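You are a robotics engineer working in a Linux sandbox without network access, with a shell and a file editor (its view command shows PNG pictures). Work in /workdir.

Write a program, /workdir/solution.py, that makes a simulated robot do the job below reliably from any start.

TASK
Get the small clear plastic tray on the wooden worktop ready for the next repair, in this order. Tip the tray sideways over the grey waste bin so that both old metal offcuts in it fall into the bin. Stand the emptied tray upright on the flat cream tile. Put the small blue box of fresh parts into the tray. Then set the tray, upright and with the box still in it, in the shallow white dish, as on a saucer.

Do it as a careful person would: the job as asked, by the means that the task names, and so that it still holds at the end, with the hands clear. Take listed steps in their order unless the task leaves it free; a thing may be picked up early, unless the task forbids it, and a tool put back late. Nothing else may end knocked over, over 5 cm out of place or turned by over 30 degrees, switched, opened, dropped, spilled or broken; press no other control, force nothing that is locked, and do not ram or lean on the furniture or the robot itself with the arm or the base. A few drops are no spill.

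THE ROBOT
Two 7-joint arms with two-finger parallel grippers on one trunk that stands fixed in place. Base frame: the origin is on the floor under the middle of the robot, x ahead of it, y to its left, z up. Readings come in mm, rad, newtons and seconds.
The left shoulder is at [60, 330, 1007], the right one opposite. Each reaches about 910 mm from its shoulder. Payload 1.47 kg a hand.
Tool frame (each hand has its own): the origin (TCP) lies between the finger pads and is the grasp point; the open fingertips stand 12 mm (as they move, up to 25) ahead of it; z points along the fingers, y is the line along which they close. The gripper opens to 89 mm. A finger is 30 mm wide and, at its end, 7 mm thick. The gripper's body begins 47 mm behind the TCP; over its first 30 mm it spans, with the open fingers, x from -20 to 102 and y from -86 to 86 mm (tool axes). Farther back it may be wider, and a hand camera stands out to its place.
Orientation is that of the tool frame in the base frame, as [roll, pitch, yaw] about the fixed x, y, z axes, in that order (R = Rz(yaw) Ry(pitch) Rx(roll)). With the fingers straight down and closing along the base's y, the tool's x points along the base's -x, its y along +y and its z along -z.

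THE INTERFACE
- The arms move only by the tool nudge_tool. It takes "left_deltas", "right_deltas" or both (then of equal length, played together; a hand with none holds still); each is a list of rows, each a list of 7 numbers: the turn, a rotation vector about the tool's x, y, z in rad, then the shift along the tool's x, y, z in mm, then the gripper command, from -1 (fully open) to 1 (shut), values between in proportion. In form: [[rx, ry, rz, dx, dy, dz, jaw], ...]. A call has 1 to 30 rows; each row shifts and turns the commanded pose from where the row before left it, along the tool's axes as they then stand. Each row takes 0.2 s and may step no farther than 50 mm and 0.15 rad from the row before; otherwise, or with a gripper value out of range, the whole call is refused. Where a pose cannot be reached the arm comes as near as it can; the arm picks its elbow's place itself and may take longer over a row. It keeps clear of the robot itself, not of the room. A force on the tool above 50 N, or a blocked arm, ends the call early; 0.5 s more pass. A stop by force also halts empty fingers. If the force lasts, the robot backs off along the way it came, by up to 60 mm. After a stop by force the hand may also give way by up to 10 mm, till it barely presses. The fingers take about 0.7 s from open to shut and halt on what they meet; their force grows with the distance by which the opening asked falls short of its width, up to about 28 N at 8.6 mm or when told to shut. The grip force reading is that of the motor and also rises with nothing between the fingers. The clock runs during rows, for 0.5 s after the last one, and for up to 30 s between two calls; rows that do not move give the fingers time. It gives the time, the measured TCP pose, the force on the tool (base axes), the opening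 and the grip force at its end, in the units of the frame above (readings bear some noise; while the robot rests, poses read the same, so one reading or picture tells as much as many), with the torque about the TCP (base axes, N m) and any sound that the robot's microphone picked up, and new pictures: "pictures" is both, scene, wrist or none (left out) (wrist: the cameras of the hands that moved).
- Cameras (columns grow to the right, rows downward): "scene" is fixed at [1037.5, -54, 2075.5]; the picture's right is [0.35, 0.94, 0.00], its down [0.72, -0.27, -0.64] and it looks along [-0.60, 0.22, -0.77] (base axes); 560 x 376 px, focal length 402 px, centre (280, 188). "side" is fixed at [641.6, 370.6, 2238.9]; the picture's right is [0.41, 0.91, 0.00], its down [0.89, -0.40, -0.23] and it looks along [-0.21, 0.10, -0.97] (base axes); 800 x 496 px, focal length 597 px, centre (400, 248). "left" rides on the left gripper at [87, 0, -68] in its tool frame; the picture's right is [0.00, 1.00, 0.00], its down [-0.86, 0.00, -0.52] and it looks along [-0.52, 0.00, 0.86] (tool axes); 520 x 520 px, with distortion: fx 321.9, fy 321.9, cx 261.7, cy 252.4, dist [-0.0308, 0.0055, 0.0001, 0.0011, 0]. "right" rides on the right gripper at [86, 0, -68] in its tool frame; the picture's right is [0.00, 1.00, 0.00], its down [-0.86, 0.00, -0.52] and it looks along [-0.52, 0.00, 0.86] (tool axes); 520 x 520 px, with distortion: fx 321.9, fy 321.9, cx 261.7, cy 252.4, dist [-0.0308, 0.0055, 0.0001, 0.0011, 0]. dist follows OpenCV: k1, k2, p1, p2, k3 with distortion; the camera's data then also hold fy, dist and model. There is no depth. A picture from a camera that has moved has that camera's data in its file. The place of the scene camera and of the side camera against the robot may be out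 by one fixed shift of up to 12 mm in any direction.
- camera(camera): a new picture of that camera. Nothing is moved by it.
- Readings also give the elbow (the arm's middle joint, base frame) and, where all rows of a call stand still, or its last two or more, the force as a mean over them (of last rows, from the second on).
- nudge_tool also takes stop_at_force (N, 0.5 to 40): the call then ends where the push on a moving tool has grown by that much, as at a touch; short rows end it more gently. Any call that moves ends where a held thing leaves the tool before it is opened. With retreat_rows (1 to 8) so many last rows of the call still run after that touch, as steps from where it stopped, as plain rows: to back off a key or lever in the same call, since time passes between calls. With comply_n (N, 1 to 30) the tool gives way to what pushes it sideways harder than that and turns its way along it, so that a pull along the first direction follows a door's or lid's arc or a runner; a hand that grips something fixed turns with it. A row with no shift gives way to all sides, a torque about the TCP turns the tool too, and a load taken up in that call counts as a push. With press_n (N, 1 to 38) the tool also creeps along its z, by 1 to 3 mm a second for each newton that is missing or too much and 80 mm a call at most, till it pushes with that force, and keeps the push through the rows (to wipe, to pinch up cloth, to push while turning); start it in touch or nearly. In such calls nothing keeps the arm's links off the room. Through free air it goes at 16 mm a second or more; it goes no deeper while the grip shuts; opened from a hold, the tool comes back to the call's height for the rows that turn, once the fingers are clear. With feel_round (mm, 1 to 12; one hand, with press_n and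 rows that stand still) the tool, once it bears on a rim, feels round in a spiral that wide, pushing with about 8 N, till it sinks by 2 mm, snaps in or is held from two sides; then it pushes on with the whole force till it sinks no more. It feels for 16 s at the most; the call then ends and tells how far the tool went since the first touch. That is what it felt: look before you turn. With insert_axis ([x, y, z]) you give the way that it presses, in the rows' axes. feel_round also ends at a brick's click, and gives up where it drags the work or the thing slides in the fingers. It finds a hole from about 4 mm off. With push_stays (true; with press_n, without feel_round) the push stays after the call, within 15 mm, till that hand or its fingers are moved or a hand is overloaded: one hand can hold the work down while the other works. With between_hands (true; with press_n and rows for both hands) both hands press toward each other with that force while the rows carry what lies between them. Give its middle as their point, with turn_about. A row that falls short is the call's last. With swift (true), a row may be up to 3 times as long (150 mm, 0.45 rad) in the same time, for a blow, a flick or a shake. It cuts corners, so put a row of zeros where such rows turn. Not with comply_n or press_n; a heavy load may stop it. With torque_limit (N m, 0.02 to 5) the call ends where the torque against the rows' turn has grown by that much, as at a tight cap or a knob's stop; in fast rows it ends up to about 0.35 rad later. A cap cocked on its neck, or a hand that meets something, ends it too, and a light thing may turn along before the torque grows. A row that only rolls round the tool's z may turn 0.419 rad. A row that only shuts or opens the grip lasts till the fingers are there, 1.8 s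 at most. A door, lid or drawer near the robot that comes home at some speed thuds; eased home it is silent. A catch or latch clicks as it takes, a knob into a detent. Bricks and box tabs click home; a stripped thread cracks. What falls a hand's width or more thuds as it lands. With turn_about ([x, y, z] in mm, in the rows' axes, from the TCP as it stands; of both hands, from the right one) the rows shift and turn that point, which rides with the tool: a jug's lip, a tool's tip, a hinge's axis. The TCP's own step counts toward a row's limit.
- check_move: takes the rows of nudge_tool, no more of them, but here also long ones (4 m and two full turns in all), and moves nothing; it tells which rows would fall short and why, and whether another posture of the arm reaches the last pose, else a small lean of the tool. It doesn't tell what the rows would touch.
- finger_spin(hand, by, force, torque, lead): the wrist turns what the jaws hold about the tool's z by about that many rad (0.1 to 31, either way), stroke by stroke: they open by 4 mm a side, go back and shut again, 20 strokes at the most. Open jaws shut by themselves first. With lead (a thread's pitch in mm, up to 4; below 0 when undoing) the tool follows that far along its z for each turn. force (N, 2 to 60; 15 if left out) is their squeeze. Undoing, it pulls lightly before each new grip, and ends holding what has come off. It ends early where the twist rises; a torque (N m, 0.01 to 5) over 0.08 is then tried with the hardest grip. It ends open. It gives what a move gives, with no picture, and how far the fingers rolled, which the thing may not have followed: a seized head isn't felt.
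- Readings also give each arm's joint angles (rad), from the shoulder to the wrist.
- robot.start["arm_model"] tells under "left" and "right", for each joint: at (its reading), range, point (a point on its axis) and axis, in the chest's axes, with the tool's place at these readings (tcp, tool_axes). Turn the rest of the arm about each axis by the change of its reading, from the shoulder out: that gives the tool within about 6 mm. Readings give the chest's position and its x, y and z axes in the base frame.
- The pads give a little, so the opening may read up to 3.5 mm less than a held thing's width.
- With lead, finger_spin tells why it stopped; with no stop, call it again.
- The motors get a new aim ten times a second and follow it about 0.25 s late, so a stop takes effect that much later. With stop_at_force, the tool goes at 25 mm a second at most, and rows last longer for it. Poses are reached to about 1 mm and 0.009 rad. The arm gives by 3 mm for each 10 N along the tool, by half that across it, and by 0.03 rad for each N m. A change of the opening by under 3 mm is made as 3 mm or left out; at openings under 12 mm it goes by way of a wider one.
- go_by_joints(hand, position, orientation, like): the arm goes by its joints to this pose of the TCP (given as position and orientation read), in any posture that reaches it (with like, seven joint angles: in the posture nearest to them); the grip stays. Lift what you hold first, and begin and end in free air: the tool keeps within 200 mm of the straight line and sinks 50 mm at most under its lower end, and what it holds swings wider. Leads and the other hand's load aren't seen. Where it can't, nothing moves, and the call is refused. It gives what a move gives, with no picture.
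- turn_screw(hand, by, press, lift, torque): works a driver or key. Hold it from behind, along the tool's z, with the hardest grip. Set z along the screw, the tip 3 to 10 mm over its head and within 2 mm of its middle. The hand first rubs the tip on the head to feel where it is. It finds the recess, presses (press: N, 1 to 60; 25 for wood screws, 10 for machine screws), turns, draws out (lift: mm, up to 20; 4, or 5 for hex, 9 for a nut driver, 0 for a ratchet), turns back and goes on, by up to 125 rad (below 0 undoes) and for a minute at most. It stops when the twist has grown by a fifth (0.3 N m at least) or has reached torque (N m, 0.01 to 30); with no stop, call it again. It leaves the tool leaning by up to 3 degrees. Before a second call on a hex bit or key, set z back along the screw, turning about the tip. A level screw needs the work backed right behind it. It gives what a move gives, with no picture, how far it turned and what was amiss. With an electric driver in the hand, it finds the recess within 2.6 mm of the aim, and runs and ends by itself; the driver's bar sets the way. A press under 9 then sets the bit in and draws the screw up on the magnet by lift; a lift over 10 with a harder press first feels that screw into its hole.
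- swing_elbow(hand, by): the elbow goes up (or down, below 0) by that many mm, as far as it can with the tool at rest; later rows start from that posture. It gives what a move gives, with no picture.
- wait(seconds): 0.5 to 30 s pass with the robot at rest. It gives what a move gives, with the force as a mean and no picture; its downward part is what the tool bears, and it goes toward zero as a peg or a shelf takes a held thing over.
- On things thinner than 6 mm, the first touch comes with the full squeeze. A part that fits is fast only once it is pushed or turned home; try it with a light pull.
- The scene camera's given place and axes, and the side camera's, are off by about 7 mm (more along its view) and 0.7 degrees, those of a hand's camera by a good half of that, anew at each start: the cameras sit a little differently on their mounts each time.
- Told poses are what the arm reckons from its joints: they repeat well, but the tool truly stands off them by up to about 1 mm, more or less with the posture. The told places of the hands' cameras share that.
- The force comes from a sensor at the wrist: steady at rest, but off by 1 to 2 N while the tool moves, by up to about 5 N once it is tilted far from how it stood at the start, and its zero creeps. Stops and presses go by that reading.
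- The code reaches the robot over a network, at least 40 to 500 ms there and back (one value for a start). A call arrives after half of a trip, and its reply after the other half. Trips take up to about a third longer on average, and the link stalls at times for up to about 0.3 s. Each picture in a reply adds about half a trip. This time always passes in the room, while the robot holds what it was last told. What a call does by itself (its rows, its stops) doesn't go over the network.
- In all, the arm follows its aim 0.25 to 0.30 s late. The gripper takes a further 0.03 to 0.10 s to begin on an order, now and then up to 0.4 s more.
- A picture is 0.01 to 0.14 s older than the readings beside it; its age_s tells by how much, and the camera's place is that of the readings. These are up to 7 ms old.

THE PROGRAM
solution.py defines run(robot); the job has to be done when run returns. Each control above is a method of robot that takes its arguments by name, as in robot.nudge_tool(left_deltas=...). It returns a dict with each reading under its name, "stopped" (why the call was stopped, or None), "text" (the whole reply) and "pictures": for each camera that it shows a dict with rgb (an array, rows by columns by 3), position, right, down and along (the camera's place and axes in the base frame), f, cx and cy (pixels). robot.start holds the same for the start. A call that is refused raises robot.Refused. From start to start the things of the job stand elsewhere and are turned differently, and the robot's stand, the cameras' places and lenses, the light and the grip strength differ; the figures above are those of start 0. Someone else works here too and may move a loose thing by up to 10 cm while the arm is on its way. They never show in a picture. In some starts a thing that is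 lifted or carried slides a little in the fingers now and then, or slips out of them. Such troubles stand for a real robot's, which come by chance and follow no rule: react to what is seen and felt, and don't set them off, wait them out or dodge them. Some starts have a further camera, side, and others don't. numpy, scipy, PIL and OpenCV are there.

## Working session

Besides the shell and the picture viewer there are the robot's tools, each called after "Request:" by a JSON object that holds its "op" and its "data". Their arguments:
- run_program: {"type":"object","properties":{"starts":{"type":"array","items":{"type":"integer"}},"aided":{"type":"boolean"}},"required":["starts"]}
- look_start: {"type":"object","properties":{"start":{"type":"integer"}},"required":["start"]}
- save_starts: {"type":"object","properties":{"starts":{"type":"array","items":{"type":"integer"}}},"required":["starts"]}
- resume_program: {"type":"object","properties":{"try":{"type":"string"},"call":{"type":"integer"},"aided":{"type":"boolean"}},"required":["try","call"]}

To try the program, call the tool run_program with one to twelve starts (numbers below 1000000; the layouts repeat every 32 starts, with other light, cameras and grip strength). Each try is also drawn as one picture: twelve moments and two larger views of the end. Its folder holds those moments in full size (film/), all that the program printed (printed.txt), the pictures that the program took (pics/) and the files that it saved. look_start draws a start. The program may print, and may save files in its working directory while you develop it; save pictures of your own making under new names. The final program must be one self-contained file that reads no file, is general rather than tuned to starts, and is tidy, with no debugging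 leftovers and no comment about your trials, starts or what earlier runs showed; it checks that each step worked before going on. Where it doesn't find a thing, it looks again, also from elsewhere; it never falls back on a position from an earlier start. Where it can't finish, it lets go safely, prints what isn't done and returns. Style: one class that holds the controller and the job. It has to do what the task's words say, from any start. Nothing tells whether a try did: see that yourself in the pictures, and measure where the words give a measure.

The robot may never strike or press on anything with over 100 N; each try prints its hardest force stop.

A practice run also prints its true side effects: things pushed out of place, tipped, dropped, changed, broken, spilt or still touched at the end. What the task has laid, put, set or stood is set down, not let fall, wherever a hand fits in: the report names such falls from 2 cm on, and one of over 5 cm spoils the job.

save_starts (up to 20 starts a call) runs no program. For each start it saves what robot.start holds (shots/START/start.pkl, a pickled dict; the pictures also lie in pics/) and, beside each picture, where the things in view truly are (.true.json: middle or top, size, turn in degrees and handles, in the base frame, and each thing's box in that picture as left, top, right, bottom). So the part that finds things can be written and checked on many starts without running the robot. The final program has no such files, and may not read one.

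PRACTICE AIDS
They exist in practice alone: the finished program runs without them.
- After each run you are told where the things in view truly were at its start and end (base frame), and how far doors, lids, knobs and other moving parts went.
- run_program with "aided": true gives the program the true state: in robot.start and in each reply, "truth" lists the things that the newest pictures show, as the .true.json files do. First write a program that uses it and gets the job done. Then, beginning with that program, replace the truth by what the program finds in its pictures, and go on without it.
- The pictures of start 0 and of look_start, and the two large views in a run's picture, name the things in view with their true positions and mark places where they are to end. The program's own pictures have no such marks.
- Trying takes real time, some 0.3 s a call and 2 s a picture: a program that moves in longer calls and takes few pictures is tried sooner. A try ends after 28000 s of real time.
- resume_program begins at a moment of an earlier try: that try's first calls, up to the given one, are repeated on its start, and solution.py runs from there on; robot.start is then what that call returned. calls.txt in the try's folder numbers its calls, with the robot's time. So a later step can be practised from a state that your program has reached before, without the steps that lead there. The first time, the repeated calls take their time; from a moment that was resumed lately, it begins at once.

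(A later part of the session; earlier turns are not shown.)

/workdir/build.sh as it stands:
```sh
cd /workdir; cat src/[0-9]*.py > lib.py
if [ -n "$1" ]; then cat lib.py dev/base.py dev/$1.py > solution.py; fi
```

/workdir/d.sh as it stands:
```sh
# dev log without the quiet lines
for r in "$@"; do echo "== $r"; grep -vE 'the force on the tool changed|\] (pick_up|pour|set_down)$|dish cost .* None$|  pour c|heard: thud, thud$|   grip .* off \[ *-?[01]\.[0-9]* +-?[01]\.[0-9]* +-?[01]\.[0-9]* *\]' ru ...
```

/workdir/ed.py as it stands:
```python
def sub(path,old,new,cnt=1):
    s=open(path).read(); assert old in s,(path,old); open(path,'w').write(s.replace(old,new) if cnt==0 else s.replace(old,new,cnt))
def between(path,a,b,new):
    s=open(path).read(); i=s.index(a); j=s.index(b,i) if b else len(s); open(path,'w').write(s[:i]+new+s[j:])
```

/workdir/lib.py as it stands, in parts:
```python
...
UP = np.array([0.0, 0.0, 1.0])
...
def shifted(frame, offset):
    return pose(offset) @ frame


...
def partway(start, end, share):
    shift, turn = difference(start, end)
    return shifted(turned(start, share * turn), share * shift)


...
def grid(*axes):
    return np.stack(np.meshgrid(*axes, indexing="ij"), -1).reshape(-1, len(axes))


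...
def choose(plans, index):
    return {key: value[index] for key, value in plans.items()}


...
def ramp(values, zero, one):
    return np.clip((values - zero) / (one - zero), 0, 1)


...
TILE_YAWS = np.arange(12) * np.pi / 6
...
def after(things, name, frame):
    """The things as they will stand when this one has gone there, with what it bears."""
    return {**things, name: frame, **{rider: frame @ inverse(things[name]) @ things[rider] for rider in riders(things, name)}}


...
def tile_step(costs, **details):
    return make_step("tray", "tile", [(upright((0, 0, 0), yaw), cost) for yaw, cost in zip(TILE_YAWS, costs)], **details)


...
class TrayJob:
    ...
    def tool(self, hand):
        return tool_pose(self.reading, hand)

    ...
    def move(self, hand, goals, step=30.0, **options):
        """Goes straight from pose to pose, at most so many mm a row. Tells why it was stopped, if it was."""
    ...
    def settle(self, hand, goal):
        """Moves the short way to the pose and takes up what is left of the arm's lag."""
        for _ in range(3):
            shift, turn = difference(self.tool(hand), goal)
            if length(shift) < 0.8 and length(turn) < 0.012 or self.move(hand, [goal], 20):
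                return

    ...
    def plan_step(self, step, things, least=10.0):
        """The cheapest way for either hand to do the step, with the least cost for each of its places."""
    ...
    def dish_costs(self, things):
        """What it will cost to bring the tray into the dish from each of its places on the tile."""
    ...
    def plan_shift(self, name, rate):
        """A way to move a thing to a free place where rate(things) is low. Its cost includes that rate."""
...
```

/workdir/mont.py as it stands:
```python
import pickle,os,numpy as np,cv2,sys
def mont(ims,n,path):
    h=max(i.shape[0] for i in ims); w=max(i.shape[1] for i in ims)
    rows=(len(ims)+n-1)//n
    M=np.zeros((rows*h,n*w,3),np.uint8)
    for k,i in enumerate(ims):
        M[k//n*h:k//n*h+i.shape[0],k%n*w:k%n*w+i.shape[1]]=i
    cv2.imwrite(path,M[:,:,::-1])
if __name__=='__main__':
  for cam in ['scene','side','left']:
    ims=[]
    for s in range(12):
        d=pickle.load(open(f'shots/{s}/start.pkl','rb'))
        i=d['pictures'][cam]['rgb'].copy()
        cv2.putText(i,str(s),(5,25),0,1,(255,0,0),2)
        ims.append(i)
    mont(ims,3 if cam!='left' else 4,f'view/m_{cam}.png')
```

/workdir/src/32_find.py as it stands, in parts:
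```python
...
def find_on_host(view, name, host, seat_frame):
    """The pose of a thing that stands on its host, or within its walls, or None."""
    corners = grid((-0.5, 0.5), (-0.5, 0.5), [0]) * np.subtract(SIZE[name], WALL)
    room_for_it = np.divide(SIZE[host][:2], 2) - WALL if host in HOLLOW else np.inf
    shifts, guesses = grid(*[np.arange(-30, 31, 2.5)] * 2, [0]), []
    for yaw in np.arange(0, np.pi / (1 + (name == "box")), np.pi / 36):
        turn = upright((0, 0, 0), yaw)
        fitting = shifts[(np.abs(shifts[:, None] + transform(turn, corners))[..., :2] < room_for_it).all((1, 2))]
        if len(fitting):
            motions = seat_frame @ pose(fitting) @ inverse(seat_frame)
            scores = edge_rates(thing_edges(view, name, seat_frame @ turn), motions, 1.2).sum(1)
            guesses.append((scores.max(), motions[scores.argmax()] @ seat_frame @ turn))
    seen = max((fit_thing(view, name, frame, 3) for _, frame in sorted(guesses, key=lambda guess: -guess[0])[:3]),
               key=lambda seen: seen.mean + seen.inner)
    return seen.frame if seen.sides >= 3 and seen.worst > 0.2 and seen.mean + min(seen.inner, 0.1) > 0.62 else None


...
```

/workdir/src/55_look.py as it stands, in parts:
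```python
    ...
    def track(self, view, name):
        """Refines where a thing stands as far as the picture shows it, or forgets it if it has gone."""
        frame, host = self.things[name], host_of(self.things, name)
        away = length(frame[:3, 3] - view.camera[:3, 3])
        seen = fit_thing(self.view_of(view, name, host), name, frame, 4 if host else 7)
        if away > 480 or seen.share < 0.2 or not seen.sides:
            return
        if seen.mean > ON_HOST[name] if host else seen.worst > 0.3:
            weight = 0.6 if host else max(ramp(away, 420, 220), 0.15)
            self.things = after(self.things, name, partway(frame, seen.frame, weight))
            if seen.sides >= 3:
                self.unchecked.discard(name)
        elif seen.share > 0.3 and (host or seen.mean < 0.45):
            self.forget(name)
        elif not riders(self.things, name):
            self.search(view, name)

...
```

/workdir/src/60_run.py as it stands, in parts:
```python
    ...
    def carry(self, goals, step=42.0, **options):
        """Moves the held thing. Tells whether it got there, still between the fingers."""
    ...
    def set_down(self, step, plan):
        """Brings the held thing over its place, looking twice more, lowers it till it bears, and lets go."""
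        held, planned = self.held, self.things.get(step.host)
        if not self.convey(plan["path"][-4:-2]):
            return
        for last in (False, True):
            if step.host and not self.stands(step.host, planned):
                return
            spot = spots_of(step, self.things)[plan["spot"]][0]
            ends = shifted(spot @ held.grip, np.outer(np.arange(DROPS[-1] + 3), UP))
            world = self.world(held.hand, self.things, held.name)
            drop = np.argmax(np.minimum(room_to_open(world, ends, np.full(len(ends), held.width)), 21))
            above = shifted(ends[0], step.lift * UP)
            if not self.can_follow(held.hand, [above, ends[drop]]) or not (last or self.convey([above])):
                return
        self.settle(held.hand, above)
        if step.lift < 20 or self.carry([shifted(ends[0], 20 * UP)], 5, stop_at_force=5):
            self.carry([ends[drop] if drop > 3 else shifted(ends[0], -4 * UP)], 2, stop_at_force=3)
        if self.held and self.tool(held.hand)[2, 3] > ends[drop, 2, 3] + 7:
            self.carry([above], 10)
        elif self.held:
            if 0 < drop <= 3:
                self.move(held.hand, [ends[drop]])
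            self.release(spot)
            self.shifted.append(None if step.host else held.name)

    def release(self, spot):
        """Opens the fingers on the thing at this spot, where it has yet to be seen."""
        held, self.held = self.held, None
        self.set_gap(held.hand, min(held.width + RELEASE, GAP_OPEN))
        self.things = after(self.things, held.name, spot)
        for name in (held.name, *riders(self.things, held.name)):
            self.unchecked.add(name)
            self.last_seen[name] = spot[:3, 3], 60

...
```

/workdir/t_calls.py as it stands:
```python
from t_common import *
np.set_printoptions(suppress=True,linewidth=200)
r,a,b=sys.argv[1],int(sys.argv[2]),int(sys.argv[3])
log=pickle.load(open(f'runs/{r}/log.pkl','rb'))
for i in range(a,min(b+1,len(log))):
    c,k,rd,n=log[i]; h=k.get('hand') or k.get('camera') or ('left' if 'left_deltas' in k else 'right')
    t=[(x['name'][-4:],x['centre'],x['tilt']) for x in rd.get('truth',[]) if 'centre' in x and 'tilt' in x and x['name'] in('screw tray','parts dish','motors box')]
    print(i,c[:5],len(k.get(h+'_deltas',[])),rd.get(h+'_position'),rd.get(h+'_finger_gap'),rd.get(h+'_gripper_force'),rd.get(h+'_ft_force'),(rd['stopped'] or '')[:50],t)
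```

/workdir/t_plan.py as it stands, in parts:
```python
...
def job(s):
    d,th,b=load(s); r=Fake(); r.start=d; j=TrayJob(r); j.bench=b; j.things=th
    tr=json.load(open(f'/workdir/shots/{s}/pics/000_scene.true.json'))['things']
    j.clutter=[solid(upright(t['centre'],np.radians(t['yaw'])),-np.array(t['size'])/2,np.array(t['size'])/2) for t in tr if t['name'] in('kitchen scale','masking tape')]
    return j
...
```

```bash
cd /workdir && cat t_plan.py t_common.py; grep -h "dish cost\|PLAN tray->dish" runs/015*/dev.txt runs/016*/dev.txt | cut -d' ' -f2- | cut -c1-60 | paste -sd'|' | cut -c1-2500
```

```text
from t_common import *
class Fake: pass
def job(s):
    d,th,b=load(s); r=Fake(); r.start=d; j=TrayJob(r); j.bench=b; j.things=th
    tr=json.load(open(f'/workdir/shots/{s}/pics/000_scene.true.json'))['things']
    j.clutter=[solid(upright(t['centre'],np.radians(t['yaw'])),-np.array(t['size'])/2,np.array(t['size'])/2) for t in tr if t['name'] in('kitchen scale','masking tape')]
    return j
def desc(w):
    if not w.hand: return 'NONE'
    r=w.reach; sk=np.degrees(wrap(yaw_of(r['open']),np.pi/2)); return f"{w.step.name}>{w.step.host or '-'} {w.hand[0]} w{r['width']:.0f} l{np.degrees(np.arcsin(r['grip'][2,0])):.0f}{f' s{sk:.0f}' if abs(sk)>1 else ''} c{w.cost:.1f}"
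if __name__=='__main__':
  for s in [int(a) for a in sys.argv[1:]] or range(31):
    j=job(s); t=time.time(); line=f'{s:2d} '
    for _ in range(8):
        if not j.undone(): break
        w=j.plan_next(); line+=desc(w)+' | '
        if not w.hand: continue
        j.things=after(j.things,w.step.name,spots_of(w.step,j.things)[w.costs.argmin()][0]); j.shifted.append(None if w.step.host else w.step.name)
        j.emptied|=w.step.pour; j.stood|=w.step.host=='tile'
    print(line,f'{time.time()-t:.0f}s',flush=True)
import pickle,json,time,sys
from lib import *
NAMES={'screw tray':'tray','waste bin':'bin','ceramic soldering tile':'tile','motors box':'box','parts dish':'dish'}
def truth_poses(things):
    out={}
    for t in things:
        if t['name'] in NAMES and 'centre' in t:
            n=NAMES[t['name']]; out[n]=upright((*t['centre'][:2],t['foot_top_z'][0]),np.radians(t['yaw']+(90 if n in('tray','box') else 0)))
    return out
def true_bench(s):
    b=pickle.load(open('/workdir/bench_est.pkl','rb'))[s%32,'side']; a=0 if s%32 in (0,4) else -np.pi/4
    c=transform(upright((0,0,0),-a)@b,[[581,117,0]])[0][:2]-[581,117]; base=np.array([230,230] if a==0 else [182,233])
    c=base+50*np.round((c-base)/50)
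    return upright((0,0,895),a)@pose((*c,0))
def load(s):
    d=pickle.load(open(f'/workdir/shots/{s}/start.pkl','rb'))
    return d,truth_poses(json.load(open(f'/workdir/shots/{s}/pics/000_scene.true.json'))['things']),true_bench(s)
dish cost 4.0 None|dish cost 0.3 None|PLAN tray->dish r w 3 l 40 s  0 c 5.3 1s|dish cost 1.5 None|dish cost -1.9 None|PLAN tray->dish r w60 l 50 s  0 c 3.1 1s|dish cost 4.0 None|dish cost 3.9 None|dish cost 0.7 None|dish cost 0.7 None|dish cost 0.7 None|dish cost 0.7 None|dish cost 0.7 None|dish cost 0.7 None|dish cost 0.7 None|dish cost 0.7 None|dish cost 0.6 None|dish cost 0.7 None|dish cost 0.7 None|dish cost 0.7 None|dish cost 0.7 None|dish cost 2.3 None|dish cost -0.1 None|PLAN tray->dish r w 3 l 40 s  0 c 4.9 1s|dish cost 4.4 None|dish cost -0.2 None|PLAN tray->dish r w 3 l 40 s -0 c 4.8 1s|dish cost 1.3 None|dish cost -1.8 None|PLAN tray->dish r w60 l 40 s  0 c 3.2 1s|dish cost 2.1 None|dish cost -1.9 None|PLAN tray->dish r w60 l 40 s  0 c 3.1 1s|dish cost 4.1 None|dish cost -0.3 None|PLAN tray->dish r w 3 l 40 s  0 c 4.7 1s|dish cost 0.5 None|PLAN tray->dish r w 3 l 40 s  0 c 5.5 1s|dish cost 0.5 None|PLAN tray->dish r w 3 l 40 s  0 c 5.5 0s|dish cost 4.1 None|dish cost -0.5 None|PLAN tray->dish r w 3 l 40 s  0 c 4.5 1s|dish cost 3.9 None|dish cost -0.3 None|PLAN tray->dish r w 3 l 40 s  0 c 4.7 1s|dish cost 2.5 None|dish cost -1.3 None|PLAN tray->dish r w60 l 60 s  0 c 3.7 1s|dish cost 7.7 dish->None l w 3 l 50 s  0 c 5.2|dish cost 1.4 None|dish cost -0.8 None|PLAN tray->dish l w60 l 40 s  0 c 4.2 0s|dish cost 30.0 dish->None r w 3 l 40 s  0 c 4.9|dish cost 1.1 None|dish cost -1.3 None|PLAN tray->dish r w60 l 30 s  0 c 3.7 0s|dish cost 4.2 None|dish cost -0.6 None|PLAN tray->dish r w 3 l 40 s  0 c 4.4 0s|dish cost 4.3 None|dish cost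 0.2 None|PLAN tray->dish r w 3 l 40 s  0 c 5.2 1s|dish cost 4.2 None|dish cost -0.1 None|PLAN tray->dish r w 3 l 40 s  0 c 4.9 0s|dish cost -0.1 None|PLAN tray->dish r w 3 l 40 s  0 c 4.9 0s|dish cost 4.0 None|dish cost -0.1 None|PLAN tray->dish r w 3 l 40 s  0 c 4.9 1s|dish cost 4.1 None|dish cost -0.2 None|PLAN tray->dish r w 3 l 40 s  0 c 4.8 1s|dish cost 30.0 dish->None r w 3 l 40 s  0 c 7.4|dish cost 3.6 None|dish cost -0.1 None|PLAN tray->dish r w60 l 50 s  0 c 4.9 0s
```

```bash
cd /workdir && export OMP_NUM_THREADS=1 OPENBLAS_NUM_THREADS=1 && cat > t_dbg3.py <<'E'
from t_plan import *
import lib
from multiprocessing import Pool
G=lib.grips_for
def only(kind):
    def f(name):
        g=G(name)
        return choose(g,(g['width']>6)==kind) if name=='tray' else g
    lib.grips_for=f
def one(s):
    j=job(s); out=[]
    for k in (False,True):
        only(k); out.append(min(j.dish_costs(j.things).min() for _ in range(2)))
    sh=j.plan_shift('dish',lambda th:j.dish_costs(th).min()).cost if out[1]>7 else 0
    po=[]
    for k in (False,True):
        only(k); po.append(min(j.plan_step(tile_step(0*TILE_YAWS,pour=True),j.things).cost for _ in range(2)))
    return f'{s}: dish p{out[0]:.0f} w{out[1]:.0f} sh{sh:.0f} pour p{po[0]:.0f} w{po[1]:.0f}'
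if __name__=='__main__': print(' | '.join(Pool(2).map(one,range(31))))
E
time python t_dbg3.py
```

```text
0: dish p8 w30 sh5 pour p8 w3 | 1: dish p30 w30 sh7 pour p8 w30 | 2: dish p4 w30 sh9 pour p9 w30 | 3: dish p4 w30 sh4 pour p8 w3 | 4: dish p7 w2 sh0 pour p8 w30 | 5: dish p7 w1 sh0 pour p8 w3 | 6: dish p30 w30 sh6 pour p8 w3 | 7: dish p30 w30 sh5 pour p8 w7 | 8: dish p7 w1 sh0 pour p8 w4 | 9: dish p30 w1 sh0 pour p8 w3 | 10: dish p4 w30 sh7 pour p8 w3 | 11: dish p30 w1 sh0 pour p8 w30 | 12: dish p4 w30 sh11 pour p8 w30 | 13: dish p30 w1 sh0 pour p8 w3 | 14: dish p4 w30 sh6 pour p8 w30 | 15: dish p4 w30 sh5 pour p8 w30 | 16: dish p7 w30 sh8 pour p8 w3 | 17: dish p5 w1 sh0 pour p8 w3 | 18: dish p4 w30 sh5 pour p8 w3 | 19: dish p4 w30 sh5 pour p8 w3 | 20: dish p30 w3 sh0 pour p8 w3 | 21: dish p4 w30 sh4 pour p8 w30 | 22: dish p4 w30 sh4 pour p8 w3 | 23: dish p5 w30 sh5 pour p8 w3 | 24: dish p30 w1 sh0 pour p9 w4 | 25: dish p6 w30 sh6 pour p8 w3 | 26: dish p5 w3 sh0 pour p8 w3 | 27: dish p4 w30 sh30 pour p8 w3 | 28: dish p4 w30 sh5 pour p8 w4 | 29: dish p30 w3 sh0 pour p8 w30 | 30: dish p30 w2 sh0 pour p8 w30
real	5m27.559s
user	10m11.462s
sys	0m1.629s
```

```bash
cd /workdir && export OMP_NUM_THREADS=1 OPENBLAS_NUM_THREADS=1 && python - <<'E'
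from ed import *
f='src/55_look.py'
sub(f,"name, frame, 4 if host else 7)","name, frame, 7)")
sub(f,"""            weight = 0.6 if host else max(ramp(away, 420, 220), 0.15)
            self.things = after(self.things, name, partway(frame, seen.frame, weight))
""","""            self.things = after(self.things, name, partway(frame, seen.frame, max(ramp(away, 420, 220), 0.15)))
""")
f='src/32_find.py'
sub(f,"""    shifts, guesses = grid(*[np.arange(-30, 31, 2.5)] * 2, [0]), []
""","""    shifts, guesses = grid(np.arange(-50, 51, 2.5), np.arange(-37.5, 38, 2.5), [0]), []
""")
f='src/60_run.py'
between(f,"        self.settle(held.hand, above)\n        if step.lift < 20","    def release(","""        self.settle(held.hand, above)
        lowest = ends[drop] if drop > 3 else shifted(ends[0], -4 * UP)
        through = ((step.lift < 20 or self.carry([shifted(ends[0], 20 * UP)], 5, stop_at_force=5))
                   and self.carry([lowest], 2, stop_at_force=3))
        height = self.tool(held.hand)[2, 3]
        if self.held and height > ends[drop, 2, 3] + 7:
            self.carry([above], 10)
        elif self.held:
            # The press is taken off first, or the fingers would sink as they open.
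            rise = (height - lowest[2, 3]) * through + max(ends[drop, 2, 3] - height, 0) * (drop > 0)
            if rise > 1:
                self.move(held.hand, [shifted(self.tool(held.hand), rise * UP)])
            self.release(spot)
            self.shifted.append(None if step.host else held.name)

""")
E
sh build.sh real; python -c "import solution"
```

```text
(no output)
```

Request:
{"op": "run_program", "data": {"starts": [18,4,7,14,30,15,34,44], "aided": true}}

```text
start 18: the program ran to its end; ended at 207 s after 114 calls; force stops 0; side effects: none; picture: runs/017_start18/film.png
truly, at the start (base frame, mm): screw tray middle [643.0, -171.0, 904.0], turned -178.0 degrees; waste bin middle [466.0, 37.0, 1030.0], turned -52.0 degrees; ceramic soldering tile middle [714.0, -327.0, 901.0], turned 165.0 degrees; motors box middle [687.0, -78.0, 912.0], turned -96.0 degrees; screw tray top [643.0, -171.0, 899.0], turned -178.0 degrees; parts dish middle [783.0, -211.0, 903.0], turned 48.0 degrees; cable box middle [795.0, 209.0, 1337.0], turned -42.0 degrees; masking tape middle [660.0, 207.0, 907.0], turned 45.0 degrees
truly, at the end (base frame, mm): screw tray middle [780.0, -216.0, 908.0], turned -42.0 degrees; waste bin middle [466.0, 37.0, 1030.0], turned -52.0 degrees; ceramic soldering tile middle [714.0, -327.0, 901.0], turned 165.0 degrees; motors box middle [778.0, -222.0, 920.0], turned 49.0 degrees; screw tray top [780.0, -216.0, 903.0], turned -42.0 degrees; parts dish middle [783.0, -211.0, 903.0], turned 48.0 degrees; cable box middle [795.0, 209.0, 1337.0], turned -42.0 degrees; masking tape middle [660.0, 207.0, 907.0], turned 45.0 degrees
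truly, parts that move: cameras drawer slides from 0 (shut) to 130 (open) mm: 0 at the start, 0 to 0 on the way, 0 at the end; kitchen scale tare button slides from 0 (shut) to 2 (open) mm: -0 at the start, -0 to -0 on the way, -0 at the end; motors drawer slides from 0 (shut) to 130 (open) mm: 0 at the start, 0 to 0 on the way, 0 at the end; shields drawer slides from 0 (shut) to 130 (open) mm: 0 at the start, 0 to 0 on the way, 0 at the end; grey cupboard drawer slides from 0 (shut) to 475 (open) mm: 0 at the start, 0 to 0 on the way, 0 at the end; boards drawer slides from 0 (shut) to 130 (open) mm: 0 at the start, 0 to 0 on the way, 0 at the end; picks drawer slides from 0 (shut) to 130 (open) mm: 0 at the start, 0 to 0 on the way, 0 at the end; tested drawer slides from 0 (shut) to 130 (open) mm: 0 at the start, 0 to 0 on the way, 0 at the end
The job is done.

start 4: the program ran to its end; ended at 239 s after 126 calls; force stops 0; side effects: none; picture: runs/017_start4/film.png
truly, at the start (base frame, mm): screw tray middle [610.0, 439.0, 904.0], turned -92.0 degrees; waste bin middle [385.0, 457.0, 1030.0], turned -174.0 degrees; ceramic soldering tile middle [692.0, 282.0, 901.0], turned 40.0 degrees; motors box middle [565.0, 516.0, 912.0], turned -119.0 degrees; screw tray top [610.0, 439.0, 899.0], turned -92.0 degrees; parts dish middle [739.0, 431.0, 903.0], turned -138.0 degrees; cable box middle [465.0, 710.0, 1337.0], turned 3.0 degrees
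truly, at the end (base frame, mm): screw tray middle [739.0, 431.0, 908.0], turned -47.0 degrees; waste bin middle [385.0, 457.0, 1030.0], turned -174.0 degrees; ceramic soldering tile middle [692.0, 282.0, 901.0], turned 40.0 degrees; motors box middle [732.0, 425.0, 920.0], turned 131.0 degrees; screw tray top [739.0, 431.0, 903.0], turned -47.0 degrees; parts dish middle [739.0, 431.0, 903.0], turned -138.0 degrees; cable box middle [465.0, 710.0, 1337.0], turned 3.0 degrees
truly, parts that move: kitchen scale tare button slides from 0 (shut) to 2 (open) mm: -0 at the start, -0 to -0 on the way, -0 at the end; cameras drawer slides from 0 (shut) to 130 (open) mm: 0 at the start, 0 to 0 on the way, 0 at the end; grey cupboard drawer slides from 0 (shut) to 475 (open) mm: 0 at the start, 0 to 0 on the way, 0 at the end; motors drawer slides from 0 (shut) to 130 (open) mm: 0 at the start, 0 to 0 on the way, 0 at the end; shields drawer slides from 0 (shut) to 130 (open) mm: 0 at the start, 0 to 0 on the way, 0 at the end; boards drawer slides from 0 (shut) to 130 (open) mm: 0 at the start, 0 to 0 on the way, 0 at the end; picks drawer slides from 0 (shut) to 130 (open) mm: 0 at the start, 0 to 0 on the way, 0 at the end; tested drawer slides from 0 (shut) to 130 (open) mm: 0 at the start, 0 to 0 on the way, 0 at the end
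The job is done.

start 7: the program ran to its end; ended at 215 s after 119 calls; force stops 0; side effects: none; picture: runs/017_start7/film.png
truly, at the start (base frame, mm): screw tray middle [622.0, -170.0, 904.0], turned 99.0 degrees; waste bin middle [515.0, 12.0, 1030.0], turned 130.0 degrees; metal offcut middle [636.0, -168.0, 900.0], turned 99.0 degrees; ceramic soldering tile middle [794.0, -308.0, 901.0], turned -73.0 degrees; motors box middle [775.0, -57.0, 912.0], turned 136.0 degrees; screw tray top [622.0, -170.0, 899.0], turned 99.0 degrees; parts dish middle [907.0, -172.0, 903.0], turned 45.0 degrees
truly, at the end (base frame, mm): screw tray middle [886.0, -142.0, 908.0], turned 122.0 degrees; waste bin middle [515.0, 12.0, 1030.0], turned 130.0 degrees; ceramic soldering tile middle [794.0, -308.0, 901.0], turned -73.0 degrees; motors box middle [889.0, -144.0, 920.0], turned 122.0 degrees; screw tray top [886.0, -142.0, 903.0], turned 122.0 degrees; parts dish middle [887.0, -141.0, 903.0], turned 31.0 degrees
truly, parts that move: cameras drawer slides from 0 (shut) to 130 (open) mm: 0 at the start, 0 to 0 on the way, 0 at the end; motors drawer slides from 0 (shut) to 130 (open) mm: 0 at the start, 0 to 0 on the way, 0 at the end; shields drawer slides from 0 (shut) to 130 (open) mm: 0 at the start, 0 to 0 on the way, 0 at the end; boards drawer slides from 0 (shut) to 130 (open) mm: 0 at the start, 0 to 0 on the way, 0 at the end; kitchen scale tare button slides from 0 (shut) to 2 (open) mm: -0 at the start, -0 to -0 on the way, -0 at the end; picks drawer slides from 0 (shut) to 130 (open) mm: 0 at the start, 0 to 0 on the way, 0 at the end; tested drawer slides from 0 (shut) to 130 (open) mm: 0 at the start, 0 to 0 on the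 way, 0 at the end; grey cupboard drawer slides from 0 (shut) to 475 (open) mm: 0 at the start, 0 to 0 on the way, 0 at the end
The job is done.

start 14: the program ran to its end; ended at 226 s after 120 calls; force stops 0; side effects: none; picture: runs/017_start14/film.png
truly, at the start (base frame, mm): screw tray middle [653.0, -177.0, 904.0], turned -145.0 degrees; waste bin middle [539.0, 116.0, 1030.0], turned -49.0 degrees; ceramic soldering tile middle [703.0, -14.0, 901.0], turned -44.0 degrees; motors box middle [765.0, 71.0, 912.0], turned -154.0 degrees; screw tray top [653.0, -177.0, 899.0], turned -145.0 degrees; parts dish middle [868.0, -127.0, 903.0], turned 135.0 degrees
truly, at the end (base frame, mm): screw tray middle [871.0, -122.0, 908.0], turned -134.0 degrees; waste bin middle [539.0, 116.0, 1030.0], turned -49.0 degrees; ceramic soldering tile middle [703.0, -14.0, 901.0], turned -44.0 degrees; motors box middle [880.0, -132.0, 920.0], turned -134.0 degrees; screw tray top [871.0, -122.0, 903.0], turned -134.0 degrees; parts dish middle [865.0, -124.0, 903.0], turned 135.0 degrees
truly, parts that move: cameras drawer slides from 0 (shut) to 130 (open) mm: 0 at the start, 0 to 0 on the way, 0 at the end; motors drawer slides from 0 (shut) to 130 (open) mm: 0 at the start, 0 to 0 on the way, 0 at the end; shields drawer slides from 0 (shut) to 130 (open) mm: 0 at the start, 0 to 0 on the way, 0 at the end; grey cupboard drawer slides from 0 (shut) to 475 (open) mm: 0 at the start, 0 to 0 on the way, 0 at the end; kitchen scale tare button slides from 0 (shut) to 2 (open) mm: -0 at the start, -0 to -0 on the way, -0 at the end; picks drawer slides from 0 (shut) to 130 (open) mm: 0 at the start, 0 to 0 on the way, 0 at the end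; boards drawer slides from 0 (shut) to 130 (open) mm: 0 at the start, 0 to 0 on the way, 0 at the end; tested drawer slides from 0 (shut) to 130 (open) mm: 0 at the start, 0 to 0 on the way, 0 at the end
The job is done.

start 30: the program ran to its end; ended at 190 s after 110 calls; force stops 0; side effects: none; picture: runs/017_start30/film.png
truly, at the start (base frame, mm): screw tray middle [752.0, -114.0, 904.0], turned 16.0 degrees; waste bin middle [513.0, -21.0, 1030.0], turned 168.0 degrees; metal offcut middle [747.0, -99.0, 900.0], turned 16.0 degrees; ceramic soldering tile middle [718.0, -272.0, 901.0], turned 10.0 degrees; motors box middle [838.0, -22.0, 912.0], turned -132.0 degrees; screw tray top [752.0, -114.0, 899.0], turned 16.0 degrees; parts dish middle [876.0, -148.0, 903.0], turned 38.0 degrees; cable box middle [831.0, 173.0, 1337.0], turned -42.0 degrees
truly, at the end (base frame, mm): screw tray middle [875.0, -148.0, 908.0], turned 128.0 degrees; waste bin middle [513.0, -21.0, 1030.0], turned 168.0 degrees; metal offcut middle [550.0, -6.0, 900.0], turned 55.0 degrees; ceramic soldering tile middle [718.0, -272.0, 901.0], turned 10.0 degrees; motors box middle [868.0, -154.0, 920.0], turned -52.0 degrees; screw tray top [875.0, -148.0, 903.0], turned 128.0 degrees; parts dish middle [876.0, -148.0, 903.0], turned 38.0 degrees; cable box middle [831.0, 173.0, 1337.0], turned -42.0 degrees
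truly, parts that move: cameras drawer slides from 0 (shut) to 130 (open) mm: 0 at the start, 0 to 0 on the way, 0 at the end; motors drawer slides from 0 (shut) to 130 (open) mm: 0 at the start, 0 to 0 on the way, 0 at the end; shields drawer slides from 0 (shut) to 130 (open) mm: 0 at the start, 0 to 0 on the way, 0 at the end; boards drawer slides from 0 (shut) to 130 (open) mm: 0 at the start, 0 to 0 on the way, 0 at the end; picks drawer slides from 0 (shut) to 130 (open) mm: 0 at the start, 0 to 0 on the way, 0 at the end; kitchen scale tare button slides from 0 (shut) to 2 (open) mm: -0 at the start, -0 to -0 on the way, -0 at the end; tested drawer slides from 0 (shut) to 130 (open) mm: 0 at the start, 0 to 0 on the way, 0 at the end; grey cupboard drawer slides from 0 (shut) to 475 (open) mm: 0 at the start, 0 to 0 on the way, 0 at the end
The job is done.

start 15: the program ran to its end; ended at 335 s after 230 calls; force stops 0; side effects: none; picture: runs/017_start15/film.png
truly, at the start (base frame, mm): screw tray middle [620.0, -101.0, 904.0], turned 97.0 degrees; waste bin middle [518.0, 67.0, 1030.0], turned 43.0 degrees; metal offcut middle [605.0, -103.0, 900.0], turned 97.0 degrees; ceramic soldering tile middle [712.0, -183.0, 901.0], turned 49.0 degrees; motors box middle [672.0, 166.0, 912.0], turned -89.0 degrees; screw tray top [620.0, -101.0, 899.0], turned 97.0 degrees; parts dish middle [833.0, -124.0, 903.0], turned 143.0 degrees
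truly, at the end (base frame, mm): screw tray middle [836.0, -128.0, 908.0], turned 54.0 degrees; waste bin middle [518.0, 67.0, 1030.0], turned 43.0 degrees; ceramic soldering tile middle [712.0, -183.0, 901.0], turned 49.0 degrees; motors box middle [846.0, -135.0, 920.0], turned -35.0 degrees; screw tray top [836.0, -128.0, 903.0], turned 54.0 degrees; parts dish middle [833.0, -125.0, 903.0], turned 143.0 degrees
truly, parts that move: cameras drawer slides from 0 (shut) to 130 (open) mm: 0 at the start, 0 to 0 on the way, 0 at the end; motors drawer slides from 0 (shut) to 130 (open) mm: 0 at the start, 0 to 0 on the way, 0 at the end; boards drawer slides from 0 (shut) to 130 (open) mm: 0 at the start, 0 to 0 on the way, 0 at the end; shields drawer slides from 0 (shut) to 130 (open) mm: 0 at the start, 0 to 0 on the way, 0 at the end; kitchen scale tare button slides from 0 (shut) to 2 (open) mm: -0 at the start, -0 to -0 on the way, -0 at the end; picks drawer slides from 0 (shut) to 130 (open) mm: 0 at the start, 0 to 0 on the way, 0 at the end; tested drawer slides from 0 (shut) to 130 (open) mm: 0 at the start, 0 to 0 on the way, 0 at the end; grey cupboard drawer slides from 0 (shut) to 475 (open) mm: 0 at the start, 0 to 0 on the way, 0 at the end
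The job is done.

start 34: the program ran to its end; ended at 260 s after 137 calls; force stops 0; side effects: none; picture: runs/017_start34/film.png
truly, at the start (base frame, mm): screw tray middle [906.0, -142.0, 904.0], turned 64.0 degrees; waste bin middle [518.0, 39.0, 1030.0], turned 55.0 degrees; ceramic soldering tile middle [799.0, -307.0, 901.0], turned 67.0 degrees; motors box middle [627.0, -139.0, 912.0], turned 153.0 degrees; screw tray top [906.0, -142.0, 899.0], turned 64.0 degrees; parts dish middle [789.0, -52.0, 903.0], turned -35.0 degrees; masking tape middle [731.0, 259.0, 907.0], turned 45.0 degrees
truly, at the end (base frame, mm): screw tray middle [786.0, -50.0, 908.0], turned -125.0 degrees; waste bin middle [518.0, 39.0, 1030.0], turned 55.0 degrees; ceramic soldering tile middle [799.0, -307.0, 901.0], turned 67.0 degrees; motors box middle [780.0, -44.0, 920.0], turned 144.0 degrees; screw tray top [786.0, -50.0, 903.0], turned -125.0 degrees; parts dish middle [789.0, -52.0, 903.0], turned -35.0 degrees; masking tape middle [731.0, 259.0, 907.0], turned 45.0 degrees
truly, parts that move: cameras drawer slides from 0 (shut) to 130 (open) mm: 0 at the start, 0 to 0 on the way, 0 at the end; motors drawer slides from 0 (shut) to 130 (open) mm: 0 at the start, 0 to 0 on the way, 0 at the end; kitchen scale tare button slides from 0 (shut) to 2 (open) mm: -0 at the start, -0 to -0 on the way, -0 at the end; shields drawer slides from 0 (shut) to 130 (open) mm: 0 at the start, 0 to 0 on the way, 0 at the end; boards drawer slides from 0 (shut) to 130 (open) mm: 0 at the start, 0 to 0 on the way, 0 at the end; picks drawer slides from 0 (shut) to 130 (open) mm: 0 at the start, 0 to 0 on the way, 0 at the end; tested drawer slides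 from 0 (shut) to 130 (open) mm: 0 at the start, 0 to 0 on the way, 0 at the end; grey cupboard drawer slides from 0 (shut) to 475 (open) mm: 0 at the start, 0 to 0 on the way, 0 at the end
The job is done.

start 44: the program ran to its end; ended at 167 s after 98 calls; force stops 0; side effects: none; picture: runs/017_start44/film.png
truly, at the start (base frame, mm): screw tray middle [710.0, -1.0, 904.0], turned 100.0 degrees; waste bin middle [539.0, 132.0, 1030.0], turned -37.0 degrees; ceramic soldering tile middle [720.0, -173.0, 901.0], turned 163.0 degrees; motors box middle [781.0, -62.0, 912.0], turned 150.0 degrees; screw tray top [710.0, -1.0, 899.0], turned 100.0 degrees; parts dish middle [877.0, -124.0, 903.0], turned -42.0 degrees
truly, at the end (base frame, mm): screw tray middle [881.0, -129.0, 908.0], turned 48.0 degrees; waste bin middle [539.0, 132.0, 1030.0], turned -37.0 degrees; ceramic soldering tile middle [720.0, -173.0, 901.0], turned 163.0 degrees; motors box middle [887.0, -135.0, 920.0], turned 139.0 degrees; screw tray top [881.0, -129.0, 903.0], turned 48.0 degrees; parts dish middle [877.0, -124.0, 903.0], turned -42.0 degrees
truly, parts that move: cameras drawer slides from 0 (shut) to 130 (open) mm: 0 at the start, 0 to 0 on the way, 0 at the end; motors drawer slides from 0 (shut) to 130 (open) mm: 0 at the start, 0 to 0 on the way, 0 at the end; shields drawer slides from 0 (shut) to 130 (open) mm: 0 at the start, 0 to 0 on the way, 0 at the end; boards drawer slides from 0 (shut) to 130 (open) mm: 0 at the start, 0 to 0 on the way, 0 at the end; kitchen scale tare button slides from 0 (shut) to 2 (open) mm: -0 at the start, -0 to -0 on the way, -0 at the end; grey cupboard drawer slides from 0 (shut) to 475 (open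) mm: 0 at the start, 0 to 0 on the way, 0 at the end; picks drawer slides from 0 (shut) to 130 (open) mm: 0 at the start, 0 to 0 on the way, 0 at the end; tested drawer slides from 0 (shut) to 130 (open) mm: 0 at the start, 0 to 0 on the way, 0 at the end
The job is done.
```

```bash
cd /workdir; sh d.sh 017_18 017_4 017_7 017_14 017_30 017_15 017_34 017_44 | grep -v "look slid"
```

```text
== 017_18
[6] tray->tilerw60l40s | [22] SLID tray [-1.7 -0.2 3.2] in thing [ 0.7 0.2 -3.5] t45.2 since grip 6.2 z1256 n5
[38] box->trayrw47l40s | [54] SLID box [-22.1 -31.8 78.4] in thing [-32.1 33.1 -74.3] t105.5 since grip 4.4 z1014 n12
[54] nudge r n12 t105.5 stopped in row 4 (right hand): the held thing left the tool; the commanded pose is now the measured one
[54] LOST box
[57] look +box
[57] box->trayrw47l40s | [81] tray->dishrw3l40 | [100] look ERR tray [ 0.1 0.3 -6.4] -1; ERR box [-1.6 -2.2 -6.4] -1; slid tray [ 0. -0.5 5.8] 1deg depth 6.0
[102] look ERR tray [ 0.4 -1. -6.4] -1; ERR box [-1.1 -1.8 -6.5] -0
[114] END [] 206.4
== 017_4
[5] tray->Nonelw3l40 | [32] tray->tilelw60l50s | [70] box->traylw47l20s | [83] look ERR box [ 2.7 -1.1 -5.3] 1; slid box [0.1 3.1 4.2] 1deg depth 12.3
[95] tray->dishlw60l30s | [126] END [] 239.1
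== 017_7
[6] dish cost 30.0 dish->None r w 3 l 50 s 0 c 4.9
[6] dish->Nonerw3l50 | [16] grip dish gap 2.9 off [ 0.4 -2.5 0.6] 0 bias [0. 0. 0.] 0 depth 9.9
[31] tray->tilerw60l20s | [63] box->trayrw47l30s | [74] grip box gap 44.4 off [ 2.9 -0.3 -0.4] -1 bias [0. 0. 0.] 0 depth 17.7
[78] look ERR box [-1.8 4.2 5.9] 0; slid box [-0. -3.9 -4.9] 6deg depth 22.5
[90] tray->dishrw60l40s | [119] END [] 215.1
== 017_14
[7] tray->tilerw3l40 | [19] grip tray gap 3.1 off [-2.7 -0.5 0.5] 0 bias [ 0. -0. 0.] 0 depth 12.0
[43] box->trayrw47l40s | [55] grip box gap 47.3 off [ 4.2 -0.3 1.9] -8 bias [-0.4 0. -3.7] 1 depth 15.0
[120] END [] 226.2
== 017_30
[5] tray->tilerw3l60 | [26] SLID tray [-2.9 1.3 4.5] in thing [-1.3 -2.5 -4.8] t66.8 since grip 21.3 z1194 n8
[37] box->trayrw47l50s | [50] look ERR box [ 1.3 1.1 -6.4] -0; slid box [-0. 0.5 6.8] 2deg depth 10.4
[52] look ERR box [ 1. 1.6 -5.8] -0
[64] tray->dishrw60l40s | [75] tray->dishrw60l40s | [82] tray->dishrw60l40s | [110] END [] 189.8
== 017_15
[5] tray->tilerw3l50 | [23] nudge r n22 t41.8 heard: thud, thud, thud
[37] box->Nonelw47l50s | [75] box->trayrw47l60s-23 | [93] MOVED box [742.0, 143.0, 895.0] y16 -> [738.0, 151.0, 895.0] y4 pick_up
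[95] grip box gap 52.1 off [ 1.3 -8.9 0.4] -3 bias [-0. -0. -2.4] 1 depth 16.2
[100] SLID box [1.5 1.1 6. ] in thing [ 2.2 5.7 -1.2] t169.6 since grip 5.2 z1017 n8
[101] look ERR box [-2.4 2.9 0.4] 14; slid box [-0.7 -3.5 -0.7] 3deg depth 14.8
[103] look ERR box [-2.1 3.4 1.3] 14
[109] look ERR box [-1.5 2.6 1. ] 14
[111] look ERR box [-1.7 3. 0.9] 14
[113] look ERR box [-2.6 3.8 0.5] 14
[120] look ERR box [-1.5 3.9 0.4] 14
[122] look ERR box [-1.5 3.4 1. ] 14
[124] look ERR box [-1.7 2.7 1.1] 14
[130] look ERR box [-2. 3.3 1.1] 14
[132] look ERR box [-1.7 3.7 0.2] 14
[134] look ERR box [-2. 2.9 0.9] 14
[140] look ERR box [-1.6 2.8 0.6] 13
[142] look ERR box [-2.4 2.8 0.3] 13
[144] look ERR box [-1.7 2.7 1.1] 13
[149] look ERR box [-2.3 4.1 0.4] 14
[151] look ERR box [-1.9 3.3 1.5] 13
[153] look ERR box [-1.4 3.4 0.3] 14
[160] look ERR box [-2.3 1.7 2.9] 11
[162] look ERR box [-3.7 1.8 1. ] 11; slid box [-0.4 -2.3 1.3] 3deg depth 12.9
[164] look ERR box [-3.7 1.9 0.7] 11
[171] look ERR box [-1.7 0.8 0. ] 5
[230] END [] 335.3
== 017_34
[5] tray->Nonerw60l50s | [15] grip tray gap 60.0 off [-2.2 1.1 0.3] -3 bias [ 0. -0. 0.] 0 depth 15.7
[30] tray->tilerw60l50s | [42] tray->tilerw60l40s | [75] box->trayrw47l40s | [80] MOVED box [627.0, -139.0, 895.0] y-117 -> [690.0, -194.0, 895.0] y-116 pick_up
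[81] MOVED box [690.0, -194.0, 895.0] y-116 -> [699.0, -201.0, 895.0] y-116 pick_up
[82] look FORGOT box
[84] look +box
[84] box->trayrw47l40s | [109] tray->dishrw3l40 | [137] END [] 260.2
== 017_44
[8] tray->tilerw3l60 | [42] box->trayrw47l30s | [66] tray->dishrw3l40 | [98] END [] 167.0
```

```bash
cd /workdir && export OMP_NUM_THREADS=1 OPENBLAS_NUM_THREADS=1 && python t_look.py 017_15:88:box 017_15:90:box 017_15:95:box 017_15:101:box 017_30:47:box 017_30:50:box 017_18:98:tray 017_18:100:tray; python t_calls.py 017_start15 88 96 | cut -c1-200;  python t_calls.py 017_start30 70 82 | cut -c1-130; python t_calls.py 017_start34 38 42 | cut -c1-130
```

```text
88 go_by 0 [730.9, 55.0, 1023.3] 85.8 0.0 [0.3, 0.1, -0.5]  [('tray', [710.0, -181.0, 916.0], 0), (' box', [742.0, 143.0, 912.0], 0), ('dish', [833.0, -124.0, 903.0], 0)]
89 camer 0 None None None None  [('tray', [710.0, -181.0, 916.0], 0), (' box', [742.0, 143.0, 912.0], 0), ('dish', [833.0, -124.0, 903.0], 0)]
90 nudge 6 [739.1, 134.1, 979.0] 85.8 0.1 [-0.1, 0.3, -0.3]  [('tray', [710.0, -181.0, 916.0], 0), (' box', [742.0, 143.0, 912.0], 0), ('dish', [833.0, -124.0, 903.0], 0)]
91 camer 0 None None None None  [('tray', [710.0, -181.0, 916.0], 0), (' box', [742.0, 143.0, 912.0], 0), ('dish', [833.0, -124.0, 903.0], 0)]
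92 nudge 2 [737.8, 135.7, 978.0] 85.8 0.0 [0.3, 0.4, -0.6]  [('tray', [710.0, -181.0, 916.0], 0), (' box', [742.0, 143.0, 912.0], 0), ('dish', [833.0, -124.0, 903.0], 0)]
93 nudge 10 [737.5, 135.8, 936.4] 85.8 0.1 [0.2, 0.2, -0.6]  [('tray', [710.0, -181.0, 916.0], 0), (' box', [742.0, 143.0, 912.0], 0), ('dish', [833.0, -124.0, 903.0], 0)]
94 nudge 2 [737.5, 135.9, 936.9] 52.1 24.3 [0.2, -0.2, -0.5]  [('tray', [710.0, -181.0, 916.0], 0), (' box', [738.0, 151.0, 912.0], 0), ('dish', [833.0, -124.0, 903.0], 0)]
95 camer 0 None None None None  [('tray', [710.0, -181.0, 916.0], 0), (' box', [738.0, 151.0, 912.0], 0), ('dish', [833.0, -124.0, 903.0], 0)]
96 nudge 6 [736.6, 136.4, 999.6] 52.1 24.6 [0.0, 0.0, -0.6]  [('tray', [710.0, -181.0, 916.0], 0), (' box', [737.0, 151.0, 975.0], 0), ('dish', [833.0, -124.0, 903.0], 0)]
70 go_by 0 [651.4, -247.1, 1045.7] 76.0 0.2 [0.0, -0.3, -0.3]  [('tray', [716.0, -271.0, 916.0], 0), (' box', [708.0, -269.0, 928.
71 go_by 0 [651.5, -247.1, 1045.2] 76.0 0.0 [0.4, -0.3, -0.5]  [('tray', [716.0, -271.0, 916.0], 0), (' box', [708.0, -269.0, 928.
72 go_by 0 [651.5, -247.1, 1045.2] 76.0 0.1 [0.1, -0.1, -0.1]  [('tray', [716.0, -271.0, 916.0], 0), (' box', [708.0, -269.0, 928.
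73 go_by 0 [651.5, -247.1, 1045.2] 76.0 0.0 [0.2, -0.1, -0.2]  [('tray', [716.0, -271.0, 916.0], 0), (' box', [708.0, -269.0, 928.
74 nudge 4 [615.1, -233.6, 1091.0] 76.0 0.0 [0.3, -0.6, -0.4]  [('tray', [716.0, -271.0, 916.0], 0), (' box', [708.0, -269.0, 928.
75 camer 0 None None None None  [('tray', [716.0, -271.0, 916.0], 0), (' box', [708.0, -269.0, 928.0], 0), ('dish', [876.0, -148.0
76 nudge 2 [615.0, -233.5, 1091.1] 76.0 0.0 [0.6, -0.6, -0.6]  [('tray', [716.0, -271.0, 916.0], 0), (' box', [708.0, -269.0, 928.
77 go_by 0 [650.3, -248.8, 1045.3] 75.5 0.1 [0.1, -0.6, -0.4]  [('tray', [716.0, -271.0, 916.0], 0), (' box', [708.0, -269.0, 928.
78 go_by 0 [650.3, -248.8, 1045.0] 76.0 0.0 [0.4, -0.4, -0.5]  [('tray', [716.0, -271.0, 916.0], 0), (' box', [708.0, -269.0, 928.
79 go_by 0 [650.3, -248.8, 1045.1] 76.0 0.1 [0.2, -0.3, -0.5]  [('tray', [716.0, -271.0, 916.0], 0), (' box', [708.0, -269.0, 928.
80 go_by 0 [650.3, -248.8, 1045.1] 76.0 0.0 [0.5, -0.3, -0.4]  [('tray', [716.0, -271.0, 916.0], 0), (' box', [708.0, -269.0, 928.
81 nudge 4 [613.9, -235.8, 1091.1] 76.0 0.0 [0.3, -0.3, -0.2]  [('tray', [716.0, -271.0, 916.0], 0), (' box', [708.0, -269.0, 928.
82 camer 0 None None None None  [('tray', [716.0, -271.0, 916.0], 0), (' box', [708.0, -269.0, 928.0], 0), ('dish', [876.0, -148.0
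38 go_by 0 [652.5, -222.7, 1021.5] 76.4 0.1 [-0.3, -1.7, -0.4]  [('tray', [725.0, -179.0, 904.0], 0), (' box', [627.0, -139.0, 912
39 go_by 0 [652.5, -222.7, 1021.5] 76.4 0.0 [-0.2, -1.8, -0.4]  [('tray', [725.0, -179.0, 904.0], 0), (' box', [627.0, -139.0, 912
40 go_by 0 [652.5, -222.7, 1021.5] 76.4 0.0 [-0.3, -1.9, -0.7]  [('tray', [725.0, -179.0, 904.0], 0), (' box', [627.0, -139.0, 912
41 nudge 5 [579.8, -263.9, 1092.4] 76.4 0.0 [-0.5, -1.5, -0.6]  [('tray', [725.0, -179.0, 904.0], 0), (' box', [627.0, -139.0, 912
42 camer 0 None None None None  [('tray', [725.0, -179.0, 904.0], 0), (' box', [627.0, -139.0, 912.0], 0), ('dish', [789.0, -52.0,
```

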